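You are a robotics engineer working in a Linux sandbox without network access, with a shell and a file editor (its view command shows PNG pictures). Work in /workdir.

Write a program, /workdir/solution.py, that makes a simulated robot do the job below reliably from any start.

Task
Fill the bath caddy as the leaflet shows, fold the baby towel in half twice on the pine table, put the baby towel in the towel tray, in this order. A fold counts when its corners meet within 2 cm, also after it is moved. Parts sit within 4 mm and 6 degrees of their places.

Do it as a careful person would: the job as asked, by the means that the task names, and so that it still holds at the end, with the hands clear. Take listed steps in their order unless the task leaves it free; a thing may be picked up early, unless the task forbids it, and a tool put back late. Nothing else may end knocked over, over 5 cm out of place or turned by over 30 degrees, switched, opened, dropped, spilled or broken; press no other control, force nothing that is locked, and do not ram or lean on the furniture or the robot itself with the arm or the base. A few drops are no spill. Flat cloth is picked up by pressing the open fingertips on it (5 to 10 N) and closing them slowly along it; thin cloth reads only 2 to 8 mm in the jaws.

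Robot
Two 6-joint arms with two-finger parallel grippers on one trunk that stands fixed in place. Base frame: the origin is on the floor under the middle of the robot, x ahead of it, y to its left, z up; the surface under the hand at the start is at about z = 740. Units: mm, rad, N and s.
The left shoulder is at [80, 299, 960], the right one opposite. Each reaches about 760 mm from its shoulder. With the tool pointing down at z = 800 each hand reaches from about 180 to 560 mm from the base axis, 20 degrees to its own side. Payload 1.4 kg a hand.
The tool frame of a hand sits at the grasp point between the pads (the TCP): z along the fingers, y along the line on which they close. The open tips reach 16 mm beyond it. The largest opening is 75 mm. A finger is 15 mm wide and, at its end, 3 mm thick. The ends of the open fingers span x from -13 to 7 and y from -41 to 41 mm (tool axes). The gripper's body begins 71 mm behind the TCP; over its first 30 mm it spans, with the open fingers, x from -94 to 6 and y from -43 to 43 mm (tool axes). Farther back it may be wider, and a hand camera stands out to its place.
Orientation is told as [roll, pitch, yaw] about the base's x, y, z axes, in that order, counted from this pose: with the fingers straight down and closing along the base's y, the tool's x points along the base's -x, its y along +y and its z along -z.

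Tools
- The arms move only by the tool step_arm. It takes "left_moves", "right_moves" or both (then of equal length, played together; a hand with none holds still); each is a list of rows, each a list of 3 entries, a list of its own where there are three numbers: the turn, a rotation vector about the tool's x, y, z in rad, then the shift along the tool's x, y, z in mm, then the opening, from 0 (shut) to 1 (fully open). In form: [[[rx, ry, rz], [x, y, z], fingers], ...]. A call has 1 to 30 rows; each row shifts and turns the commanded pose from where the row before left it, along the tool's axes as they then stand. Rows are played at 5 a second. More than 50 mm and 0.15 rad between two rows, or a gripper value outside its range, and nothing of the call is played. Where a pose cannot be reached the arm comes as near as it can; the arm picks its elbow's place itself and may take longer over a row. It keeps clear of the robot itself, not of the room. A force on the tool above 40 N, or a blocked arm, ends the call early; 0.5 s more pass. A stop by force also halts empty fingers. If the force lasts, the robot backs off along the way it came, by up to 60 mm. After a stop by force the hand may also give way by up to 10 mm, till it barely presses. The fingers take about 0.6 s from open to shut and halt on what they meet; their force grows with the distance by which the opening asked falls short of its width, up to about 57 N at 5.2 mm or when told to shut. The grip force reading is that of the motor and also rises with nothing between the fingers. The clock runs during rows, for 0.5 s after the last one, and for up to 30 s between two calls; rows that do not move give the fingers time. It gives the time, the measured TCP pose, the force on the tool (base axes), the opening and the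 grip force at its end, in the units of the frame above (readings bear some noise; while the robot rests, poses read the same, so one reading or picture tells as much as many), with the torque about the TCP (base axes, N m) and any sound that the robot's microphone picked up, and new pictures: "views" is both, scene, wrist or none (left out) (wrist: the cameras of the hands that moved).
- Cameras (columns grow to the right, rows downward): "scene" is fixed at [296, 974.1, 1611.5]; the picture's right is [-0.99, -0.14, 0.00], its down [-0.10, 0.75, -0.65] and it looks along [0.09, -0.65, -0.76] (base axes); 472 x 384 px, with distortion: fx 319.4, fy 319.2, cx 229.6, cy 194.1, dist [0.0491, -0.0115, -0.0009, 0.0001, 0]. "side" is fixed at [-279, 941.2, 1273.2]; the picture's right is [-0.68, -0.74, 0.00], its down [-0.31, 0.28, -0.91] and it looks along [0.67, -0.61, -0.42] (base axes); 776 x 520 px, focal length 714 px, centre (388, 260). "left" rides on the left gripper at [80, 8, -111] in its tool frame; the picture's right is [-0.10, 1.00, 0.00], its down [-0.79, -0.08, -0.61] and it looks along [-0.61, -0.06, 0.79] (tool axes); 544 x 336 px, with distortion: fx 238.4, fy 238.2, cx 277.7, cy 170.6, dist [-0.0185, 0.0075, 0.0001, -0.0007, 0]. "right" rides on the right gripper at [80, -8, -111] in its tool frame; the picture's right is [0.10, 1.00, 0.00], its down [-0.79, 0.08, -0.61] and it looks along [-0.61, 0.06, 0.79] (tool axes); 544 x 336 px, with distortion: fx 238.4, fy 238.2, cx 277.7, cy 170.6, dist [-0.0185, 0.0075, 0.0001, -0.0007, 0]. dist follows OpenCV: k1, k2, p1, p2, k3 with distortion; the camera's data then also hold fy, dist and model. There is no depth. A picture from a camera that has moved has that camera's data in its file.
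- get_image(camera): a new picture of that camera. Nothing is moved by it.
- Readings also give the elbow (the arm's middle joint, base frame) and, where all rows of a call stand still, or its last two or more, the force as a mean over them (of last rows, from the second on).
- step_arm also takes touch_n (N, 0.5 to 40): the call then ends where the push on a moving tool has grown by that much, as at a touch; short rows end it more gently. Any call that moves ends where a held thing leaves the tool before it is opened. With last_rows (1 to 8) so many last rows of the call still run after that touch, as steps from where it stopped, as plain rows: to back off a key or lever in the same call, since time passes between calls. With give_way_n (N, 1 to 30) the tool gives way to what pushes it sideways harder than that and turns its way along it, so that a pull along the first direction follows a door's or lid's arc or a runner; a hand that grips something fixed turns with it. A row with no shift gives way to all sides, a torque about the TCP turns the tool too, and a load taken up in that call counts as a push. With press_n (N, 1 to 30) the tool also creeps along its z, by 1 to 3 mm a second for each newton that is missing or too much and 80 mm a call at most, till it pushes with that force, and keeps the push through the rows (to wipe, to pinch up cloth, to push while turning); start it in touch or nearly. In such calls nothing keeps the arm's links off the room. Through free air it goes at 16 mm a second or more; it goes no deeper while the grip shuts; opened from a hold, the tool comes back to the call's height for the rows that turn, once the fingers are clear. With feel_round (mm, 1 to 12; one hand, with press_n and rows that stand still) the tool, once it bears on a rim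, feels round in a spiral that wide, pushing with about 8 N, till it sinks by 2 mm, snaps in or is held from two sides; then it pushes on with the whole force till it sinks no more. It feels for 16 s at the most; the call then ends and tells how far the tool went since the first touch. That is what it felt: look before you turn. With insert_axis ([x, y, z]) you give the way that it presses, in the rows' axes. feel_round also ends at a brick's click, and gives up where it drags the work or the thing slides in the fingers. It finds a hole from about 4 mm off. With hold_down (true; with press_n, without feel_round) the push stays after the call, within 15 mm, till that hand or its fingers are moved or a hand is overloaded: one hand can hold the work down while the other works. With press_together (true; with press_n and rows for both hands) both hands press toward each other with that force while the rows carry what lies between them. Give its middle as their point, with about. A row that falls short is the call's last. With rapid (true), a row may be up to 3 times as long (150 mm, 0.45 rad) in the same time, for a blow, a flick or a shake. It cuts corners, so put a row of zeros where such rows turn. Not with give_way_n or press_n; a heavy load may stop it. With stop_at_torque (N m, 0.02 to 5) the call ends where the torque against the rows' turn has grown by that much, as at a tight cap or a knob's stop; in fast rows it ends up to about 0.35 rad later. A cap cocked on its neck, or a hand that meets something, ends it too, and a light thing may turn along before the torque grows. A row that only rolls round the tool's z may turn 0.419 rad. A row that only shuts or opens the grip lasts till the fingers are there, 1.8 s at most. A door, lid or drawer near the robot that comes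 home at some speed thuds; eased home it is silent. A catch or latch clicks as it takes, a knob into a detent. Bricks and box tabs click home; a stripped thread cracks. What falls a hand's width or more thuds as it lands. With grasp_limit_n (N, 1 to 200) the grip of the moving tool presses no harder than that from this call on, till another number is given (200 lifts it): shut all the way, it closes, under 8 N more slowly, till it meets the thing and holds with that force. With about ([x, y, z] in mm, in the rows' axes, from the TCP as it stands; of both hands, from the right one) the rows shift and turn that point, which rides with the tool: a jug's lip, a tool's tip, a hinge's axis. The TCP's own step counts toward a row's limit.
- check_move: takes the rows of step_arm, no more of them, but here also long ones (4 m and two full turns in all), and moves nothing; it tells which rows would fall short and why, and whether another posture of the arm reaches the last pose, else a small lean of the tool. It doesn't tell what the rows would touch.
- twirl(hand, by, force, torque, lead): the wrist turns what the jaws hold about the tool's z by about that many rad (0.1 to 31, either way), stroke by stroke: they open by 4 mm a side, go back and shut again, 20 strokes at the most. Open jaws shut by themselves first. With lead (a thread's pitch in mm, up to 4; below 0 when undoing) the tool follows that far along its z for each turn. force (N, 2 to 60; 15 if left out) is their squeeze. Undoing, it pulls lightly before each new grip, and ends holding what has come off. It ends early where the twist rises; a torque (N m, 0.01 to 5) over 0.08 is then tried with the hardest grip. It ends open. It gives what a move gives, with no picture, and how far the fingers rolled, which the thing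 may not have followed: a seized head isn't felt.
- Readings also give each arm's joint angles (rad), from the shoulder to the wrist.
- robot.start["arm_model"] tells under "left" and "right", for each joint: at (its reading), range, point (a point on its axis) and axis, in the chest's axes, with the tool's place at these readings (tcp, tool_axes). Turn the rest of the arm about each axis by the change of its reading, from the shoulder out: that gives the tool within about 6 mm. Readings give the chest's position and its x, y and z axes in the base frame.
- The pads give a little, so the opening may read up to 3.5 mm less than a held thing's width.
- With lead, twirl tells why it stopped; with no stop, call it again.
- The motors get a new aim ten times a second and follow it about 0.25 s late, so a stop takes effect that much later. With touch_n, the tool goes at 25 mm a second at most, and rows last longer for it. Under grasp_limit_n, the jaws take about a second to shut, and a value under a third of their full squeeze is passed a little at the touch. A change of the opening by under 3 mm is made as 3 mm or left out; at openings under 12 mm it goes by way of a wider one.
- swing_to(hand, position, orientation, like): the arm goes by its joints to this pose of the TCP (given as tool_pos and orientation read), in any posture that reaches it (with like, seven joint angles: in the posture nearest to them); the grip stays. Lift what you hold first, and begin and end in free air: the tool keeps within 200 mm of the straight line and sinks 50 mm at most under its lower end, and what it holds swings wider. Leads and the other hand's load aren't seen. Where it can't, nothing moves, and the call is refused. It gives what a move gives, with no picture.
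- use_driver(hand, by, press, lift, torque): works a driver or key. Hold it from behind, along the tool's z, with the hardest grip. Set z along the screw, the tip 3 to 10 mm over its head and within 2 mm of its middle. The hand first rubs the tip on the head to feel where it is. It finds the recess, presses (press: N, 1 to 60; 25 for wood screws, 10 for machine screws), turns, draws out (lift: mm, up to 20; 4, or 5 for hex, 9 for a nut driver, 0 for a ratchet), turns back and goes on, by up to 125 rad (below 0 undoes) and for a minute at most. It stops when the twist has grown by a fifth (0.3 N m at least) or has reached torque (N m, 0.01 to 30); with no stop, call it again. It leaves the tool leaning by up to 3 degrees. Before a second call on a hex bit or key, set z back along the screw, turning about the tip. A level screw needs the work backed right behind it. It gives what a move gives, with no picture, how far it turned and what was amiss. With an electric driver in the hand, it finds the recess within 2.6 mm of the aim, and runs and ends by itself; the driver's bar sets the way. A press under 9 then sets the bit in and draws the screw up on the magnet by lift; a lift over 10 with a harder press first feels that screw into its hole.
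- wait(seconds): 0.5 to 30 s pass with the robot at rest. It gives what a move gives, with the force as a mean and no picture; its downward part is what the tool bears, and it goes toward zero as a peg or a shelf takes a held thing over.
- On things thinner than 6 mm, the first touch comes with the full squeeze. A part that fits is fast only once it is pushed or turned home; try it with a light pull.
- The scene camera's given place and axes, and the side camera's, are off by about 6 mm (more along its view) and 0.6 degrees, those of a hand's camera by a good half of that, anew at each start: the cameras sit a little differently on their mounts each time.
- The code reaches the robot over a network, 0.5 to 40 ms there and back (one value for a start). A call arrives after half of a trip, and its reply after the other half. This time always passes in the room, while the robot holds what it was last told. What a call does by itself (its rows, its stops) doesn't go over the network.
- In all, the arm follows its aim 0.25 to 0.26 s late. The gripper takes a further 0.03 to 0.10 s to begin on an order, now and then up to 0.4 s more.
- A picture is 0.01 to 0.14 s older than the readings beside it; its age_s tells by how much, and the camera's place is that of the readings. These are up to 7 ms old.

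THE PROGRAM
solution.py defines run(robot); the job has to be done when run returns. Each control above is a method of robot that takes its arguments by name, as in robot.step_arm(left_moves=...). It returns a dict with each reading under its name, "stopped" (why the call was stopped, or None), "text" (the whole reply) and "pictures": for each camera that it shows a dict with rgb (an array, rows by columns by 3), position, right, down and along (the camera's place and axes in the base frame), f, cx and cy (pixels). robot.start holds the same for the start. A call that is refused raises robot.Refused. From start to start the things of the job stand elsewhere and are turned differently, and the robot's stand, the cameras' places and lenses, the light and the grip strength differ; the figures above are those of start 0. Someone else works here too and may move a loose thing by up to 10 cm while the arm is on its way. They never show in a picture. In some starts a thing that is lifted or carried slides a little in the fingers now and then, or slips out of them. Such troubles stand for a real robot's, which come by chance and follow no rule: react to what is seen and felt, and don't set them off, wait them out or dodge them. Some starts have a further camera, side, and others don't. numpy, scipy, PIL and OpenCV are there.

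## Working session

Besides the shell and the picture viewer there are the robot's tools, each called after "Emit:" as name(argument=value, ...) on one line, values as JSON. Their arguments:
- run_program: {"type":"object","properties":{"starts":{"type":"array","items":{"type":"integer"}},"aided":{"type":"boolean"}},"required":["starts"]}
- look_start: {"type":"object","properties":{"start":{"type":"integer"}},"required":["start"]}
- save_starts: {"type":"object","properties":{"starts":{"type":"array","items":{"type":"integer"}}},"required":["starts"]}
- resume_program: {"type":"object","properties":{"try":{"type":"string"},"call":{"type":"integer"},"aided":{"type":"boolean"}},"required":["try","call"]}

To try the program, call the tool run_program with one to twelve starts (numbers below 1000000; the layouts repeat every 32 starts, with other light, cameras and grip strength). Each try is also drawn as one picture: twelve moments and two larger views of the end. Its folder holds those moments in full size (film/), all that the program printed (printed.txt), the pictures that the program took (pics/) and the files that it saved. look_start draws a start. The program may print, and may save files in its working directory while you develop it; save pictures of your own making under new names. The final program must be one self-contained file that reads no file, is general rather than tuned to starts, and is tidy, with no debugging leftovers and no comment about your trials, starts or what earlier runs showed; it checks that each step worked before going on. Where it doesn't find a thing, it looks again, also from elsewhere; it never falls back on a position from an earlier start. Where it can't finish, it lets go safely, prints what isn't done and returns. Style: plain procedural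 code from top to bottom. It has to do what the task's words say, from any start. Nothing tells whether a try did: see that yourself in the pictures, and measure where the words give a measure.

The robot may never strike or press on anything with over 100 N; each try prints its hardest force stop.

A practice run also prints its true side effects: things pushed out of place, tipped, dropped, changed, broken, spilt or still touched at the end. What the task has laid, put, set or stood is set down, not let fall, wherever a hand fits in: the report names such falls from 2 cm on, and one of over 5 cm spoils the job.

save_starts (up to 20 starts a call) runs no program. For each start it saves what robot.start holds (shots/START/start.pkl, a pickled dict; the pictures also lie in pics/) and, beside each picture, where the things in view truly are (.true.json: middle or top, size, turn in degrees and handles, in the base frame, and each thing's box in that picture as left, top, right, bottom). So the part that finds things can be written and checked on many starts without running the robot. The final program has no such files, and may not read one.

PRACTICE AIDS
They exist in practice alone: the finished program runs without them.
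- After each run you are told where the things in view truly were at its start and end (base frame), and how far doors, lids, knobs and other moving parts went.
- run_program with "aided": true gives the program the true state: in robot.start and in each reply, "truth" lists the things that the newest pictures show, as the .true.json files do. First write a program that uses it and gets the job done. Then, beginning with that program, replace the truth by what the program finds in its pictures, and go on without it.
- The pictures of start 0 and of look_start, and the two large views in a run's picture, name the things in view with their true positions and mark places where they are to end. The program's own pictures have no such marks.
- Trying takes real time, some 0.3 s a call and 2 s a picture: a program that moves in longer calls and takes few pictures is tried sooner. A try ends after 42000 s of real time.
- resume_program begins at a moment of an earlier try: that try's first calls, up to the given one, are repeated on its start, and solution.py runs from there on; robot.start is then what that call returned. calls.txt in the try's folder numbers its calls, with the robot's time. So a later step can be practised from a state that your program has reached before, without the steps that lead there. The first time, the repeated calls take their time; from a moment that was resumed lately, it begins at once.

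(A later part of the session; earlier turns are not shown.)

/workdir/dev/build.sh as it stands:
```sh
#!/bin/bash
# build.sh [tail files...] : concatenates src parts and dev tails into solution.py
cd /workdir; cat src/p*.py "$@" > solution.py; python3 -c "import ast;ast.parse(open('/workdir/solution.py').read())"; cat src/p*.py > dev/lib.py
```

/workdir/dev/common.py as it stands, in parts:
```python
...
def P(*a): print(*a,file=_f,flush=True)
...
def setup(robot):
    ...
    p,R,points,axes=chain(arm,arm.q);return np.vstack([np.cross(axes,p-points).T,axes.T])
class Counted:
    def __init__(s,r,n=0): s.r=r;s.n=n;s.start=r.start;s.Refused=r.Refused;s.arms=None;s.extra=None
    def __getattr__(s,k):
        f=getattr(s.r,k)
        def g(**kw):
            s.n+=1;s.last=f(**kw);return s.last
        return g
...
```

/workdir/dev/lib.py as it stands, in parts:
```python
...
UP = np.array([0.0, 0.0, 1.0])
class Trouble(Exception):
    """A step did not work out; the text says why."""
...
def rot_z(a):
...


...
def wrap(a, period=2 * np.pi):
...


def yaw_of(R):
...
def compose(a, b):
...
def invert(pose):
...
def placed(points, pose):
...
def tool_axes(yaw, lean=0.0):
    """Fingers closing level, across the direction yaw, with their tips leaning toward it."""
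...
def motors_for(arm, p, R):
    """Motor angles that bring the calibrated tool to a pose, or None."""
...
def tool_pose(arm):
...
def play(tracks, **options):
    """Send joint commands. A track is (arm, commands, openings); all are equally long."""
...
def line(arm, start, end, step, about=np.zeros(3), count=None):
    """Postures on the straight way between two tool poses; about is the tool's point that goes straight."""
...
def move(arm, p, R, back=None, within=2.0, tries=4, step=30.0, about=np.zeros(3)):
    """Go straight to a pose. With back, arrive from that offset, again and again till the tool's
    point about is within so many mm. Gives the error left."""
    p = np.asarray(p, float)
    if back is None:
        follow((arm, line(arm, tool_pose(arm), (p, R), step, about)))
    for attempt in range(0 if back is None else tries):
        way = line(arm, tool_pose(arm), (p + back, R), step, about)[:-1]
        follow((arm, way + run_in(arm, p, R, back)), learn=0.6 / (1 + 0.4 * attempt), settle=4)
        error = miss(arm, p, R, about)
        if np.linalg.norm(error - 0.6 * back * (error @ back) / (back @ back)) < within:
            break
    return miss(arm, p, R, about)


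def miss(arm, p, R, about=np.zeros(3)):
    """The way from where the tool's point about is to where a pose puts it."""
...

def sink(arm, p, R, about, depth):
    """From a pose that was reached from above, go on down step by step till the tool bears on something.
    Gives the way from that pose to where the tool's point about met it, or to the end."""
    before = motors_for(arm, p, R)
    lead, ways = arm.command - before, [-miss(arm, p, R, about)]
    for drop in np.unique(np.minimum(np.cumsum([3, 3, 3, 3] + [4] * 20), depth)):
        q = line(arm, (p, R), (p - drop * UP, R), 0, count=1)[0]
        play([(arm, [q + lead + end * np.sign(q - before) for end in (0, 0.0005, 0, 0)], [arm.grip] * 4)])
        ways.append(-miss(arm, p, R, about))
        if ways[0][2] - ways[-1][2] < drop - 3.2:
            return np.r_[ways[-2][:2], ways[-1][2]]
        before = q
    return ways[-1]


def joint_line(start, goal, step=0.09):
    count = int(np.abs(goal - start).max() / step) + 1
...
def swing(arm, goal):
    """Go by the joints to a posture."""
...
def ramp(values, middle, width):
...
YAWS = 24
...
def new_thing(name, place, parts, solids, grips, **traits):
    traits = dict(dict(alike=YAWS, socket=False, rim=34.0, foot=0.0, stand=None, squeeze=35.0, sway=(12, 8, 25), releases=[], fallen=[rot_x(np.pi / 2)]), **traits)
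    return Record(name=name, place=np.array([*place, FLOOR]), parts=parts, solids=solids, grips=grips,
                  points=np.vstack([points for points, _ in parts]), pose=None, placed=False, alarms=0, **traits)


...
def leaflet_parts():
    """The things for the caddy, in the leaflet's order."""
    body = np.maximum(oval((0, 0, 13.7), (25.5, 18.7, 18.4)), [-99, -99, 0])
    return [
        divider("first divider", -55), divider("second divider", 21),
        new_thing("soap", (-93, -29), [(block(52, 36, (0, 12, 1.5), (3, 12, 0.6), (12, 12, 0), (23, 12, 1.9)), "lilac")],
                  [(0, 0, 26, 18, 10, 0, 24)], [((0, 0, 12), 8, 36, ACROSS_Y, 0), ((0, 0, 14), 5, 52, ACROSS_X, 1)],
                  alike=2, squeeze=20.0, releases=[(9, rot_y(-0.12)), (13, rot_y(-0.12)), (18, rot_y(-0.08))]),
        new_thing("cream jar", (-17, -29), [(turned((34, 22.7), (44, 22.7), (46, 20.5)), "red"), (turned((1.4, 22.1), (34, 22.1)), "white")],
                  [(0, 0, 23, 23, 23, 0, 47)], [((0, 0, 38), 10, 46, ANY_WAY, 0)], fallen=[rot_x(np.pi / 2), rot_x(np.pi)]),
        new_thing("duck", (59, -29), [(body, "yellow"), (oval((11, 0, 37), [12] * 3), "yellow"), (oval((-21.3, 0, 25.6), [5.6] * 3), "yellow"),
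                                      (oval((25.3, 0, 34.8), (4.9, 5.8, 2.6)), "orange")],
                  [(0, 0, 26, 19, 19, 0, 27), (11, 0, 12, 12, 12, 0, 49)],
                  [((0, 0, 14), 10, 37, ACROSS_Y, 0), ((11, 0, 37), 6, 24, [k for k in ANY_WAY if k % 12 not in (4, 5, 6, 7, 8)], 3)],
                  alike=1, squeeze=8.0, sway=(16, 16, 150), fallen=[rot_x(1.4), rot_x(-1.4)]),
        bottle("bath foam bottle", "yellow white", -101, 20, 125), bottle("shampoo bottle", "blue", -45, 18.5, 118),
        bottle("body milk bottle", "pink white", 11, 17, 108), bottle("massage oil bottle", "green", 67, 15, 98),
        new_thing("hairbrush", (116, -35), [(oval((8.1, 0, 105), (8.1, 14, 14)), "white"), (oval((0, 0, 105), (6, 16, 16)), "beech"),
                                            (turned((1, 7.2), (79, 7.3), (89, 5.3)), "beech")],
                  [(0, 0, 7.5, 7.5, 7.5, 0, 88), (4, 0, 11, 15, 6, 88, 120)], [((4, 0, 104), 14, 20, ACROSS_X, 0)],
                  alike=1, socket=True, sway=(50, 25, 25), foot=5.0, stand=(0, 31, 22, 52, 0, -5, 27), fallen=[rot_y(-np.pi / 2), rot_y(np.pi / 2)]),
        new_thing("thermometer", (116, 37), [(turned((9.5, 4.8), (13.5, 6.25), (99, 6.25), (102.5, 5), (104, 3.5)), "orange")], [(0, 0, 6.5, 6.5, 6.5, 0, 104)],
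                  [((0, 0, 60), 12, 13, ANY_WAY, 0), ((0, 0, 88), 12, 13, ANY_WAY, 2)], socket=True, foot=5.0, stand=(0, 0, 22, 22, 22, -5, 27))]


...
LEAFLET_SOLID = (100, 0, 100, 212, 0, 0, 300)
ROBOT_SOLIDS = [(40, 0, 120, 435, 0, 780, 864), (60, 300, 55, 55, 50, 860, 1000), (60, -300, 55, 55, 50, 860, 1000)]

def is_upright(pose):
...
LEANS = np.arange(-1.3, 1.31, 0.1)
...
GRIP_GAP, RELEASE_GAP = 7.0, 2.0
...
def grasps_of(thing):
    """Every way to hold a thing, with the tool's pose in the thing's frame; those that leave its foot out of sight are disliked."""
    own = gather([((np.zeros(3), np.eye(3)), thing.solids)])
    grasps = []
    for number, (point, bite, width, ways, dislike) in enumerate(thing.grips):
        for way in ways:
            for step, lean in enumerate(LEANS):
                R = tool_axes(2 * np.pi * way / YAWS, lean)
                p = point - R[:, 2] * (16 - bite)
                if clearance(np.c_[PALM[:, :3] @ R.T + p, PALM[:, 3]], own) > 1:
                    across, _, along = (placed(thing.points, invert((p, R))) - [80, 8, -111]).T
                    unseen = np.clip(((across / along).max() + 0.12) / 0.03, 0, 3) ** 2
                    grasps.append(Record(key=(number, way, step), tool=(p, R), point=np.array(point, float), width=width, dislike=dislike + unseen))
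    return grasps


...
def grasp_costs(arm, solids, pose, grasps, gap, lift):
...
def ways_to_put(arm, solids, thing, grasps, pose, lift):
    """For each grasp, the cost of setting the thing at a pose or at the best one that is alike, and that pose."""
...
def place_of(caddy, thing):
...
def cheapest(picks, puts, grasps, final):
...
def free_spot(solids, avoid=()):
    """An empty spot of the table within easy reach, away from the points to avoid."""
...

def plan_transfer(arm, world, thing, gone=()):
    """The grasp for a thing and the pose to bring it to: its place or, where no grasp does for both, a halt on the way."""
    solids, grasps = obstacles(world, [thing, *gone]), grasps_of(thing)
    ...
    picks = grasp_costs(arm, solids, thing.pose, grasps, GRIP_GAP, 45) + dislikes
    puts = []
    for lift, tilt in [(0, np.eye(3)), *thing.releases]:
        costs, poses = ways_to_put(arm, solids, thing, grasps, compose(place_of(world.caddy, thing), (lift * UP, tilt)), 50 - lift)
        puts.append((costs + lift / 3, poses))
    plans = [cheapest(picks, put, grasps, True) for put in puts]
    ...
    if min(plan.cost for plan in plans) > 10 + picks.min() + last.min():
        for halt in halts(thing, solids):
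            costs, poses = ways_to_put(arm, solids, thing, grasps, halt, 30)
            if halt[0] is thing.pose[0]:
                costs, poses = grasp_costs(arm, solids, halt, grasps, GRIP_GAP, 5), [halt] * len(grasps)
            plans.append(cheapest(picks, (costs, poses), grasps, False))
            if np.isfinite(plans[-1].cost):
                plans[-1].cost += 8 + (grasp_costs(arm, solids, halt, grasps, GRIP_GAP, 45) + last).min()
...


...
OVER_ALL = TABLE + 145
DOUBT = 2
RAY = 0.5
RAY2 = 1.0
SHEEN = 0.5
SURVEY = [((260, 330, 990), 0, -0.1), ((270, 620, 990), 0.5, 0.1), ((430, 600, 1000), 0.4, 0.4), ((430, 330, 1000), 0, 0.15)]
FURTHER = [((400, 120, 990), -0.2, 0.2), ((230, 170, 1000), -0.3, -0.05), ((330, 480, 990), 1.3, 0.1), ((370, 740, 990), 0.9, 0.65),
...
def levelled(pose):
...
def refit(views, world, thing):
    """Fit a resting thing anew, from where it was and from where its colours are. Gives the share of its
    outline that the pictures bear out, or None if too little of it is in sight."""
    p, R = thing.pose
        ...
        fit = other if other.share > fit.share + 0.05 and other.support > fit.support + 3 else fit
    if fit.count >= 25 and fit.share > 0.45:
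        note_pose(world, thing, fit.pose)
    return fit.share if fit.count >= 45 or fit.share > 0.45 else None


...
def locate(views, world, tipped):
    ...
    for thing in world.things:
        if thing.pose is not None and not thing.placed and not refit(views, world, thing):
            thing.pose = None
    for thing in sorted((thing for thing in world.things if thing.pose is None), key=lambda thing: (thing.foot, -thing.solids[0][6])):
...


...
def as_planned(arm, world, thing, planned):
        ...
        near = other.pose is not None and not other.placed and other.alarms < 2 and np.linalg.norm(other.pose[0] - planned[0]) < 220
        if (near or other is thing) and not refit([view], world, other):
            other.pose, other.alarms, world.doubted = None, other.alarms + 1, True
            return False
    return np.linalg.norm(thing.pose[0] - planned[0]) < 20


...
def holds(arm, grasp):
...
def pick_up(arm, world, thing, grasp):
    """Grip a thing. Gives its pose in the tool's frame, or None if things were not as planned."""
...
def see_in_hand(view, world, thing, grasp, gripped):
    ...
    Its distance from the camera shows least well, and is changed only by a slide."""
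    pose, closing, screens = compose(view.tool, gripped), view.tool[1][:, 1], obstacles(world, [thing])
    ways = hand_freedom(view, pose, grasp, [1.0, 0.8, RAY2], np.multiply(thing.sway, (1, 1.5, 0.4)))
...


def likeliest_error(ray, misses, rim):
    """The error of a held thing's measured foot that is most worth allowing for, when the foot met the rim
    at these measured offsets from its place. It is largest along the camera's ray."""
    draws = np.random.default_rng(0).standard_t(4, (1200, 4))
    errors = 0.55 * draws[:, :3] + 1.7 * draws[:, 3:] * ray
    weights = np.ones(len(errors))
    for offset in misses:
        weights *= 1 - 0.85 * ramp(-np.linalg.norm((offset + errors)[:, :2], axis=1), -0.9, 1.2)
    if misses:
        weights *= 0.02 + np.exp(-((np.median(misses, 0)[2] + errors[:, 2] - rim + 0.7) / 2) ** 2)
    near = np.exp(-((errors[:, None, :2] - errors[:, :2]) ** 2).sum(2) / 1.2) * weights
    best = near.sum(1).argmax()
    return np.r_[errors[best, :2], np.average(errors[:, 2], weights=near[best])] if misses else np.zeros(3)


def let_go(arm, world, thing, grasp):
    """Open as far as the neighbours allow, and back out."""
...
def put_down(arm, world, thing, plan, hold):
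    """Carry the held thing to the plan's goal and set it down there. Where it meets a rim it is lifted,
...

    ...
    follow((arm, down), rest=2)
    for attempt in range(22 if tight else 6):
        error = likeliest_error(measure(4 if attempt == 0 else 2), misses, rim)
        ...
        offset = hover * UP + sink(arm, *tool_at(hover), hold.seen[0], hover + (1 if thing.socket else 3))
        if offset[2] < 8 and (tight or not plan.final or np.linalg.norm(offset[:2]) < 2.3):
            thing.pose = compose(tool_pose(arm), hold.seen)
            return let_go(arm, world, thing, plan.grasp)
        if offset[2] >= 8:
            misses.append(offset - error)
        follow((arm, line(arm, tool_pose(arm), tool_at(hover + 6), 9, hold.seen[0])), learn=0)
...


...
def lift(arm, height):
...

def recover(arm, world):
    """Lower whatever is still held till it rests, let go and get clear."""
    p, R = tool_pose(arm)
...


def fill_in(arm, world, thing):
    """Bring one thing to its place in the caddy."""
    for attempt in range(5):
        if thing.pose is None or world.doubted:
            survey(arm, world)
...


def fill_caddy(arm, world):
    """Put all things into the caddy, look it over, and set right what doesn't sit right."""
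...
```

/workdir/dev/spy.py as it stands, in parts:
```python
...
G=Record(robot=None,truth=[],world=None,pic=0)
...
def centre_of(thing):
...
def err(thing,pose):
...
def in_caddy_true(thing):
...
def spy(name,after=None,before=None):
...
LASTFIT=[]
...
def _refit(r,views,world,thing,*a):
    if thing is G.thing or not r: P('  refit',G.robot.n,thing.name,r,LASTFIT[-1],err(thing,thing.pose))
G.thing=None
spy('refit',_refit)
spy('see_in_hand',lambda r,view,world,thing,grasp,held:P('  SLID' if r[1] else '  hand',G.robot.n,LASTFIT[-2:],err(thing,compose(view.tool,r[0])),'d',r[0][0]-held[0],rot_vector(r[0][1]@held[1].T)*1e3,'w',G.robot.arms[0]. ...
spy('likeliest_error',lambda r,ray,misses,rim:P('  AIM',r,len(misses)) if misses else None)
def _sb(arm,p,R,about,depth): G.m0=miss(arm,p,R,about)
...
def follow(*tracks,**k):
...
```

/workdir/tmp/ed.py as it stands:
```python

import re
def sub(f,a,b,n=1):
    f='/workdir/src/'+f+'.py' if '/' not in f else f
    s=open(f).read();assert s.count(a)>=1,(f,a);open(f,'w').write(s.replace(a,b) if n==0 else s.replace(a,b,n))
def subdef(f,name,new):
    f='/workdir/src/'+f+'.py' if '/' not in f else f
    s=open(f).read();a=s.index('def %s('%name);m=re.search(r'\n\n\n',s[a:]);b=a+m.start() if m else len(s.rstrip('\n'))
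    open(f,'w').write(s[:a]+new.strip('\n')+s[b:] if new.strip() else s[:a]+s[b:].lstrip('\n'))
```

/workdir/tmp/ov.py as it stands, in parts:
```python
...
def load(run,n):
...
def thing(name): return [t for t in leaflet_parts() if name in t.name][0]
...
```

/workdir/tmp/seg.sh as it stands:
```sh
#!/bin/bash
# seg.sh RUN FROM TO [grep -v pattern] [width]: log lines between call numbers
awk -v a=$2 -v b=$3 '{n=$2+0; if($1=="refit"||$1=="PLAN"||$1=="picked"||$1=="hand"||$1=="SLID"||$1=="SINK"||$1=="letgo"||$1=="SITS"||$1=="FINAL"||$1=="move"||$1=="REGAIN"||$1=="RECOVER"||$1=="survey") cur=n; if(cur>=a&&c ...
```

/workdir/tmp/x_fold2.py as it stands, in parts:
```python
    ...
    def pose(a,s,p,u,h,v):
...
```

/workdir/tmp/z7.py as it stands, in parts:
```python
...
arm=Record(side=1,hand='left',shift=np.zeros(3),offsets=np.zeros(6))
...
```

```bash
cd /workdir && grep -hE '^ (SITS|FINAL) [0-9]+ (hairb|duck)' runs/050_start*/log.txt | sed 's/array//g; s/  */ /g; s/\[ /[/g' | cut -c1-130; tmp/seg.sh 050_start11 1448 1480 '^ move\|^ caddy' 110
```

```text
 SITS 332 duck True s0.89 n66 (([-0.4, 1.2, 0.3]), 0, 't0') TRUE off [-1. 1. -0.5] yaw -1 tilt 0
 SITS 1073 hairbrush True s0.66 n63 (([0.6, 0.3, 0.1]), 3, 't0') TRUE off [1. -1. 0.1] yaw 0 tilt 0
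 FINAL 1131 duck True s0.85 n195 (([-0.4, 1.2, 0.5]), -1, 't2') TRUE off [-1. 1. -0.5] yaw 0 tilt 0
 FINAL 1131 hairbrush True s0.64 n196 (([1.2, -1.3, 3. ]), -2, 't1') TRUE off [1. -1. 0.1] yaw 0 tilt 0
 SITS 453 duck False s0.96 n61 (([3.8, -2.3, 0.6]), 13, 't1') TRUE off [5. -2. -0.5] yaw 14 tilt 0
 SITS 494 duck False s0.92 n56 (([3.2, 2.2, -0. ]), -1, 't1') TRUE off [5. 2. -0.5] yaw -1 tilt 0
 SITS 561 duck False s0.98 n48 (([2.4, 2.9, 0.4]), 1, 't1') TRUE off [3. 3. -0.5] yaw 2 tilt 0
 SITS 603 duck False s0.99 n55 (([-1.4, 0.5, 0.4]), 9, 't0') TRUE off [-1. 0. -0.5] yaw 11 tilt 0
 SITS 1512 hairbrush True s0.68 n77 (([0.8, 2.4, 0.9]), 4, 't1') TRUE off [1. 1. 0.1] yaw 1 tilt 0
 SITS 695 duck True s0.96 n68 (([-1.2, 0.6, 0.6]), -1, 't1') TRUE off [-1. 0. -0.5] yaw -1 tilt 0
 SITS 1283 hairbrush True s0.42 n83 (([2.5, 0.4, 0. ]), 0, 't2') TRUE off [2.2 2.2 0.1] yaw -1 tilt 5
 FINAL 1349 duck True s0.94 n110 (([-1. , 0.6, 0.1]), -2, 't0') TRUE off [-1. 0. -0.5] yaw -1 tilt 0
 FINAL 1349 hairbrush True s0.57 n139 (([2.1, 2.7, 1.3]), 1, 't5') TRUE off [2.2 2.2 0.1] yaw -1 tilt 5
 SITS 1066 duck True s0.84 n81 (([0.9, -0.3, 0.1]), 2, 't0') TRUE off [0. 0. -0.5] yaw 0 tilt 0
 SITS 1885 hairbrush True s0.63 n61 (([0. , 0.9, 0.2]), 0, 't0') TRUE off [0. 1. 0.1] yaw 0 tilt 0
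 SITS 286 duck True s0.90 n70 (([0.5, 0.8, 0.5]), 1, 't1') TRUE off [0. -0.1 -0.5] yaw 2 tilt 0
 SITS 693 hairbrush True s0.63 n74 (([0.8, 1.7, 0.6]), -3, 't0') TRUE off [0.8 -0.2 0.1] yaw -1 tilt 0
 FINAL 752 duck True s0.91 n170 (([0.6, 1. , -0.2]), 3, 't0') TRUE off [0. -0.1 -0.5] yaw 2 tilt 0
 FINAL 752 hairbrush True s0.61 n153 (([1.3, 1.4, 1.3]), 0, 't1') TRUE off [0.8 -0.2 0.1] yaw -1 tilt 0
 SITS 407 duck True s0.92 n80 (([1. , -0.2, 0.8]), -1, 't1') TRUE off [1. 0.1 -0.5] yaw -1 tilt 0
 SITS 668 hairbrush True s0.58 n85 (([0.6, -0.2, 0.5]), 0, 't0') TRUE off [1.1 0.4 0.1] yaw 0 tilt 0
 FINAL 727 duck True s0.92 n123 (([0.9, -0.3, 0.5]), -2, 't1') TRUE off [1. 0.1 -0.5] yaw -1 tilt 0
 FINAL 727 hairbrush True s0.63 n125 (([0.4, -0.5, 1.4]), 0, 't1') TRUE off [1.1 0.4 0.1] yaw 0 tilt 0
 SITS 442 duck True s0.93 n64 (([1. , -1.5, 0.3]), -2, 't1') TRUE off [1. -1.3 -0.5] yaw -2 tilt 0
 SITS 2445 hairbrush True s0.66 n78 (([0.9, 2. , 0.4]), 3, 't1') TRUE off [0.9 0.9 0.1] yaw 0 tilt 0
 SITS 314 duck False s0.97 n75 (([-0.5, -0.2, 0.3]), -5, 't1') TRUE off [-0.5 -0. -0.5] yaw -4 tilt 0
 SITS 357 duck True s0.96 n71 (([-0.3, -0.5, 0.4]), -2, 't1') TRUE off [-0.5 -0. -0.5] yaw -1 tilt 0
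 SITS 650 hairbrush True s0.54 n68 (([0.8, -1. , 0. ]), -2, 't1') TRUE off [0.4 0.9 0.1] yaw 1 tilt 0
 FINAL 707 duck True s0.86 n90 (([-0.5, -0.5, -0. ]), -2, 't0') TRUE off [-0.5 -0. -0.5] yaw -1 tilt 0
 FINAL 707 hairbrush True s0.70 n155 (([0.7, 0.2, 1.6]), 0, 't1') TRUE off [0.4 0.9 0.1] yaw 1 tilt 0
 FINAL 813 duck True s0.94 n85 (([-0.5, -0.3, 0.4]), -2, 't0') TRUE off [-0.5 -0. -0.5] yaw -1 tilt 0
 FINAL 813 hairbrush True s0.60 n157 (([0.7, 0.3, 1.1]), 2, 't0') TRUE off [0.4 0.9 0.1] yaw 1 tilt 0
 SITS 1448 massage oil bottle True s0.73 n82 (([0.9, 0.6, -0.3]), 105, 't1') TRUE off [1. -1. 0.] yaw 0 tilt 0
== hairbrush mark 1448
PLAN 1448 hairbrush final c1 (0, 6) l0.4 [332.6 196.1 747.9]
 refit 1452 hairbrush True s0.63 n78 e4,-4,1 y7 t0/0
 refit 1455 hairbrush True s0.56 n99 e4,-2,2 y9 t0/0
 picked 1459 True w 16.4 ['s0.49 n80'] [-0.3 -1. 0.1]
 hand 1462 ['s0.45 n109', 's0.46 n124'] e6,-2,3 y1 t1/2 d [0.1 -0.7 0.] [8.8 0.7 -4.7] w 16.4
 hand 1465 ['s0.53 n104', 's0.53 n103'] e12,-3,3 y-0 t0/1 d [0.4 -0.7 0.1] [11.4 0.4 -5.5] w 16.4
 hand 1468 ['s0.53 n104', 's0.58 n105'] e7,-1,3 y-0 t1/1 d [0.5 -0.7 0.] [11. 1.8 -5.6] w 16.4
 hand 1474 ['s0.47 n106', 's0.53 n112'] e6,0,1 y0 t0/1 d [0.6 -0.7 0.1] [10.6 1.2 -5.1] w 16.4
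 SINK 1479 h 32.2 miss [-0.4 -0.3 -1.1] at [1.8 0.5] end [2.2 0.2]
```

```bash
cd /workdir/tmp && python3 - <<'E'
from ed import *
sub('p4_things','(4, 5, 6, 7, 8)], 3)]','(4, 5, 6, 7, 8)], 12)]')
sub('p6_caddy','DOUBT = 2\nRAY = 0.5\nRAY2 = 1.0\nSHEEN = 0.5\n','')
for a,b in (('DOUBT','2'),('RAY2','1.0'),('RAY','0.5'),('SHEEN','0.5')): sub('p6_caddy',a,b,0)
E
../dev/build.sh; cat > e12.py <<'E'
from e2 import *
import re
jobs=[]
for d in sorted(glob.glob('/workdir/runs/050_start*')):
    run=d.split('/')[-1]
    for l in open(d+'/log.txt'):
        if l.startswith('=='): mark=int(l.split()[-1])
        m=re.match(r'  refit (\d+) (.*?) (True|False) (\S+)',l)
        if m and os.path.exists(d+'/v%s.pkl'%m[1]): jobs.append((run,mark,int(m[1]),m[2],m[3],m[4]))
def five(j):
    run,mark,n,name,ok,s=j;w=pickle.load(open('/workdir/runs/%s/state%d.pkl'%(run,mark),'rb'))[1]
    new={t.name:t for t in leaflet_parts()}
    for t in w.things: new[t.name].pose,new[t.name].placed=t.pose,t.placed
    w.things=list(new.values());v,T=load(run,n);out=[]
    for t in w.things:
        if t.pose is None or t.placed or (t.name!=name and (n%3 or np.linalg.norm(t.pose[0]-v.tool[0])>280)): continue
        old=t.pose;sh=lib.refit([v],w,t);x=[x for x in T if x['name']==NAMES.get(t.name,t.name)]
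        if not x: out.append((run[9:],n,t.name,t.name==name,sh,np.nan,np.nan));continue
        dist=lambda p:min(np.linalg.norm((placed(centre_of(t),p)-y['centre'])[:2]) for y in x)
        out.append((run[9:],n,t.name,t.name==name,sh,dist(old),dist(t.pose)))
    return out
with Pool(2) as p: R=sum(p.map(five,sorted(set(jobs))),[])
print(len(R))
for r in R:
    if r[4] is not None and ((r[4]<.33 and not r[5]>30) or (r[4]>.1 and r[5]>30) or r[6]>r[5]+9): print(*r[:4],'%.2f %.0f %.0f'%r[4:])
E
time python3 e12.py
```

```text
639
11 160 bath foam bottle True 0.85 3 22
11 160 soap True 0.91 3 22
11 180 bath foam bottle False 0.85 3 16
11 180 shampoo bottle True 0.88 4 17
11 180 bath foam bottle False 0.85 3 16
11 180 shampoo bottle False 0.88 4 17
11 200 bath foam bottle True 0.83 3 23
11 200 soap True 0.90 3 24
11 221 shampoo bottle True 0.89 4 15
11 221 soap True 0.89 3 14
11 241 soap True 0.84 3 15
11 244 duck True 0.94 4 18
11 244 soap True 0.91 3 15
11 460 duck True 0.13 188 188
11 463 duck True 0.14 188 188
11 498 thermometer False 0.94 1 10
11 498 thermometer True 0.94 1 10
11 514 duck True 0.12 190 190
11 567 thermometer False 1.00 1 11
11 1322 shampoo bottle True 0.17 21 21
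12 1234 hairbrush True 0.31 4 4
23 762 second divider True 0.36 33 33
23 765 second divider True 0.43 33 33
23 786 second divider True 0.37 33 33
23 806 second divider True 0.36 33 33
23 826 second divider True 0.35 33 33
23 1032 thermometer False 0.94 4 65
6 629 hairbrush True 0.33 9 9
8 268 massage oil bottle True 0.13 7 7
8 297 massage oil bottle False 0.18 7 7
8 335 cream jar True 0.10 419 419
9 591 hairbrush True 0.14 11 11
9 594 hairbrush True 0.13 11 11
real	0m12.195s
user	0m22.846s
sys	0m0.531s
```

```bash
cd /workdir/tmp && python3 - <<'E'
from ed import *
subdef('p1_arm','sink','''
def sink(arm, p, R, about, depth):
    """From a pose that was reached from above, go on down step by step till the tool bears on something.
    Gives the way from that pose to where the tool's point about met it, or to the end."""
    before = motors_for(arm, p, R)
    lead, ways = arm.command - before, [-miss(arm, p, R, about)]
    drops = np.unique(np.minimum(np.cumsum([0, 3, 3, 3, 3] + [4] * 20), depth))
    for k in range(1, len(drops)):
        q = line(arm, (p, R), (p - drops[k] * UP, R), 0, count=1)[0]
        play([(arm, [q + lead + end * np.sign(q - before) for end in (0, 0.0005, 0, 0)], [arm.grip] * 4)])
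        ways.append(-miss(arm, p, R, about))
        if k > 2 and ways[k - 2][2] - ways[k][2] < 0.45 * (drops[k] - drops[k - 2]):
            return np.r_[ways[k - 1][:2], ways[k][2]]
        before = q
    return ways[-1]
''')
sub('p1_arm','''        if np.linalg.norm(error - 0.6 * back * (error @ back) / (back @ back)) < within:
            break
''','''        if np.linalg.norm(error - 0.6 * back * (error @ back) / (back @ back)) < within:
            break
        if attempt and np.linalg.norm(error) > 9:
            raise Trouble("the hand did not get to its goal")
''')
sub('p4_things','ROBOT_SOLIDS = [(40, 0, 120, 435, 0, 780, 864)','ROBOT_SOLIDS = [(40, 0, 135, 450, 0, 780, 878)')
sub('p4_things','alarms=0, **traits','alarms=0, spurned=[], **traits')
# planning
sub('p5_plan','''                    grasps.append(Record(key=(number, way, step), tool=(p, R), point=np.array(point, float), width=width, dislike=dislike + unseen))''',
'''                    tried = sum(number == key[0] and abs(wrap(way - key[1], YAWS)) < 3 and abs(step - key[2]) < 3 for key in thing.spurned)
                    grasps.append(Record(key=(number, way, step), tool=(p, R), point=np.array(point, float), width=width,
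                                         dislike=dislike + unseen + 4 * tried))''')
sub('p5_plan','''those that leave its foot out of sight are disliked."""''','''those that leave its foot out of sight
    are disliked, and so are those like one that has failed."""''')
subdef('p5_plan','halts','''
def halts(world, thing, solids):
    """Standing poses at which a thing may be gripped anew: turned where it stands or at its place, or at a free spot."""
    turns = [rot_z(turn) for turn in np.radians([-120, -90, -60, -30, 30, 60, 90, 120])]
    if thing.foot:
        p, R = place_of(world.caddy, thing)
        return [(p, turn @ R) for turn in turns if thing.alike == 1]
    spot = free_spot(solids)
    return ([(thing.pose[0], turn @ rot_z(yaw_of(thing.pose[1]))) for turn in turns if is_upright(thing.pose) and thing.alike < YAWS]
            + [(spot, rot_z(yaw)) for yaw in np.arange(0, 2 * np.pi / thing.alike - 0.01, np.pi / 6)])
''')
sub('p5_plan','''        puts.append((costs + lift / 3, poses))''','''        puts.append((costs + lift / 3 + steep, poses))''')
sub('p5_plan','''    puts = []
''','''    steep = (np.abs(LEANS[[grasp.key[2] for grasp in grasps]]) - 0.4).clip(0) * 15 * len(thing.spurned) * thing.socket
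    puts = []
''')
sub('p5_plan','''        for halt in halts(thing, solids):
            costs, poses = ways_to_put(arm, solids, thing, grasps, halt, 30)
            if halt[0] is thing.pose[0]:
                costs, poses = grasp_costs(arm, solids, halt, grasps, GRIP_GAP, 5), [halt] * len(grasps)
            plans.append(cheapest(picks, (costs, poses), grasps, False))
''','''        for halt in halts(world, thing, solids):
            costs, poses = ways_to_put(arm, solids, thing, grasps, halt, 50 if thing.foot else 30)
            if halt[0] is thing.pose[0]:
                costs, poses = grasp_costs(arm, solids, halt, grasps, GRIP_GAP, 5), [halt] * len(grasps)
            plans.append(cheapest(picks, (costs, poses), grasps, bool(thing.foot)))
''')
# execution
sub('p6_caddy','''    if fit.count >= 25 and fit.share > 0.45:
        note_pose''','''    if fit.count >= 25 and fit.share > 0.45 and np.linalg.norm(fit.pose[0] - p) < 42:
        note_pose''')
sub('p6_caddy','''        if thing.pose is not None and not thing.placed and not refit(views, world, thing):
            thing.pose = None''','''        if thing.pose is not None and not thing.placed and refit(views, world, thing) < 0.3:
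            thing.pose = None''')
sub('p6_caddy','''outline that the pictures bear out, or None if too little of it is in sight."""''','''outline that the pictures bear out; inf if too little of it is in sight."""''')
sub('p6_caddy','or fit.share > 0.45 else None','or fit.share > 0.45 else np.inf')
sub('p6_caddy','and not refit([view], world, other):','and refit([view], world, other) < (0.25 if other is thing else 0.1):')
sub('p6_caddy','- planned[0]) < 20','- planned[0]) < 28')
subdef('p6_caddy','likeliest_error','''
def likeliest_error(ray, misses, rim):
    """The error of a held thing's measured foot that is most worth allowing for, when the foot met the rim
    at these measured offsets from its place. It is largest along the camera's ray."""
    draws = np.random.default_rng(0).standard_t(4, (1200, 4))
    errors = 0.8 * draws[:, :3] + 2.5 * draws[:, 3:] * ray
    weights = np.ones(len(errors))
    for offset in misses:
        weights *= 1 - 0.85 * ramp(-np.linalg.norm((offset + errors)[:, :2], axis=1), -1.6, 1.8)
    if misses:
        weights *= 0.02 + np.exp(-((np.median(misses, 0)[2] + errors[:, 2] - rim + 0.7) / 3) ** 2)
    near = np.exp(-((errors[:, None, :2] - errors[:, :2]) ** 2).sum(2) / 3) * weights
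    best = near.sum(1).argmax()
    return np.r_[errors[best, :2], np.average(errors[:, 2], weights=near[best])] if misses else np.zeros(3)
''')
sub('p6_caddy','range(22 if tight else 6)','range(14 if tight else 6)')
sub('p6_caddy','''        if offset[2] < 8 and (tight''','''        if tight and 8 <= offset[2] < rim - 5:
            offset += sink(arm, *tool_pose(arm), hold.seen[0], offset[2] - 2)
        if offset[2] < 8 and (tight''')
sub('p6_caddy','''        if offset[2] >= 8:
            misses.append(offset - error)''','''        if offset[2] >= rim - 5:
            misses.append(offset - error)''')
subdef('p6_caddy','transfer','''
def turn_in_place(arm, world, thing, plan, held):
    """Give the held thing the plan's direction, a little lifted, and set it down where it stood."""
    rise, start = 18 if thing.socket else 5, tool_pose(arm)
    p, R = compose((placed(held[0], start), plan.goal[1]), invert(held))
    stops = [start, (start[0] + rise * UP, start[1]), (p + rise * UP, R), (p, R)]
    follow((arm, [q for a, b in zip(stops, stops[1:]) for q in line(arm, a, b, 15, held[0])]), learn=0)
    thing.pose = compose(tool_pose(arm), held)
    let_go(arm, world, thing, plan.grasp)


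def transfer(arm, world, thing, plan):
    """Carry out one plan; a thing that can't be set down there is put back. Tells whether it could be gripped."""
    near = np.linalg.norm((plan.goal[0] - thing.pose[0])[:2]) < (5 if thing.socket else 15) and is_upright(thing.pose)
    held = pick_up(arm, world, thing, plan.grasp)
    if held is None:
        return False
    if near and (not plan.final or thing.name == "hairbrush"):
        turn_in_place(arm, world, thing, plan, held)
        return True
    hold, back = Record(gripped=held, seen=held), Record(grasp=plan.grasp, goal=levelled(compose(tool_pose(arm), held)), final=False)
    was_upright, thing.pose, thing.placed = is_upright(thing.pose), None, False
    try:
        lift(arm, 45)
        put_down(arm, world, thing, plan, hold)
    except Trouble:
        if holds(arm, plan.grasp) and arm.grip == 0 and was_upright:
            put_down(arm, world, thing, back, hold)
        raise
    return True
''')
sub('p6_caddy','''            recover(arm, world)
        if thing.placed:''','''            moved.spurned.append(plan.grasp.key)
            recover(arm, world)
        if thing.placed:''')
sub('p6_caddy','for attempt in range(5):\n        if thing.pose is None or','for attempt in range(8):\n        if thing.pose is None or')
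sub('p6_caddy','''    pose, closing, screens = compose(view.tool, gripped)''','''    pose, closing, screens = compose(view.tool, gripped)''')
sub('/workdir/dev/spy.py','if thing is G.thing or not r:','if thing is G.thing or r<.3:')
sub('/workdir/dev/spy.py',"thing.name,r,LASTFIT[-1],err(thing,thing.pose))\nG.thing","thing.name,'%.2f'%r,LASTFIT[-1],err(thing,thing.pose))\nG.thing")
sub('/workdir/dev/common.py','''            s.n+=1;s.last''','''            if s.n>s.cap: raise Cap()
            s.n+=1;s.last''')
sub('/workdir/dev/common.py','class Counted:\n','class Cap(BaseException): pass\nclass Counted:\n    cap=1e9\n')
E
cd /workdir; cat > dev/tail_x.py <<'E'
def run(robot):
    robot=Counted(robot);G.robot=robot;L,Rt,cad=setup(robot);robot.arms=[L,Rt];robot.cap=1050
    world=robot.extra=Record(caddy=cad,things=leaflet_parts(),leaflet=None,stands={},doubted=True)
    try:
        for t in world.things:
            try: fill_in(L,world,t)
            except Exception: P(traceback.format_exc()[-400:])
        if all(t.placed for t in world.things):
            try: fill_caddy(L,world)
            except Exception: P(traceback.format_exc()[-400:])
    except Cap: P('Error: CAP')
    robot.cap=1e9
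    G.truth=robot.get_image(camera='scene').get('truth',[])
    for t in world.things: P('END',t.name,t.placed,in_caddy_true(t))
    swing(L,motors_for(L,[300,330,1000],tool_axes(0,.1)));P('mark',mark(robot))
E
dev/build.sh dev/common.py dev/spy.py dev/tail_x.py; cat tmp/z7b.py | head -40
```

```text
from z7 import *
for s in map(int,sys.argv[1:]):
    w,P=mkworld(s);o=[]
    for t in w.things[:9]: t.pose=place_of(w.caddy,t);t.placed=True
    th,br=w.things[9:];keep=th.pose,br.pose
    for order in((th,br),(br,th)):
        th.pose,br.pose=keep;th.placed=br.placed=False
        for t in order:
            for n in range(3):
                try: m,pl=next_move(arm,w,t)
                except Trouble: o.append(t.name[:2]+' NONE');break
                o.append('%s%s%.0f'%(m.name[:2],'' if pl.final else '>',pl.cost));m.pose=pl.goal
                if pl.final:break
            t.pose=place_of(w.caddy,t);t.placed=True
        o.append('|')
    print(s,' '.join(o),flush=True)
```

```bash
cd /workdir && ls && wc -l src/* dev/*
```

```text
dev
pics
runs
shots
solution.py
src
src_049
src_050
start0
tmp
     20 src/p0_head.py
    325 src/p1_arm.py
     29 src/p1b_solids.py
    270 src/p2_cam.py
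    164 src/p3_see.py
    151 src/p4_things.py
    204 src/p5_plan.py
    399 src/p6_caddy.py
      0 dev/__pycache__
     27 dev/arm0.py
      3 dev/build.sh
     97 dev/cadfit.py
     20 dev/cam0.py
    226 dev/cloth.py
     40 dev/common.py
     30 dev/errfit.py
     39 dev/kin.py
   1562 dev/lib.py
     91 dev/spy.py
     26 dev/t_cal.py
     33 dev/t_err.py
     43 dev/t_err2.py
     34 dev/t_err3.py
     36 dev/tail_geo.py
     14 dev/tail_l.py
     19 dev/tail_nudge.py
     15 dev/tail_x.py
   3917 totalwc: dev/__pycache__: Is a directory
```

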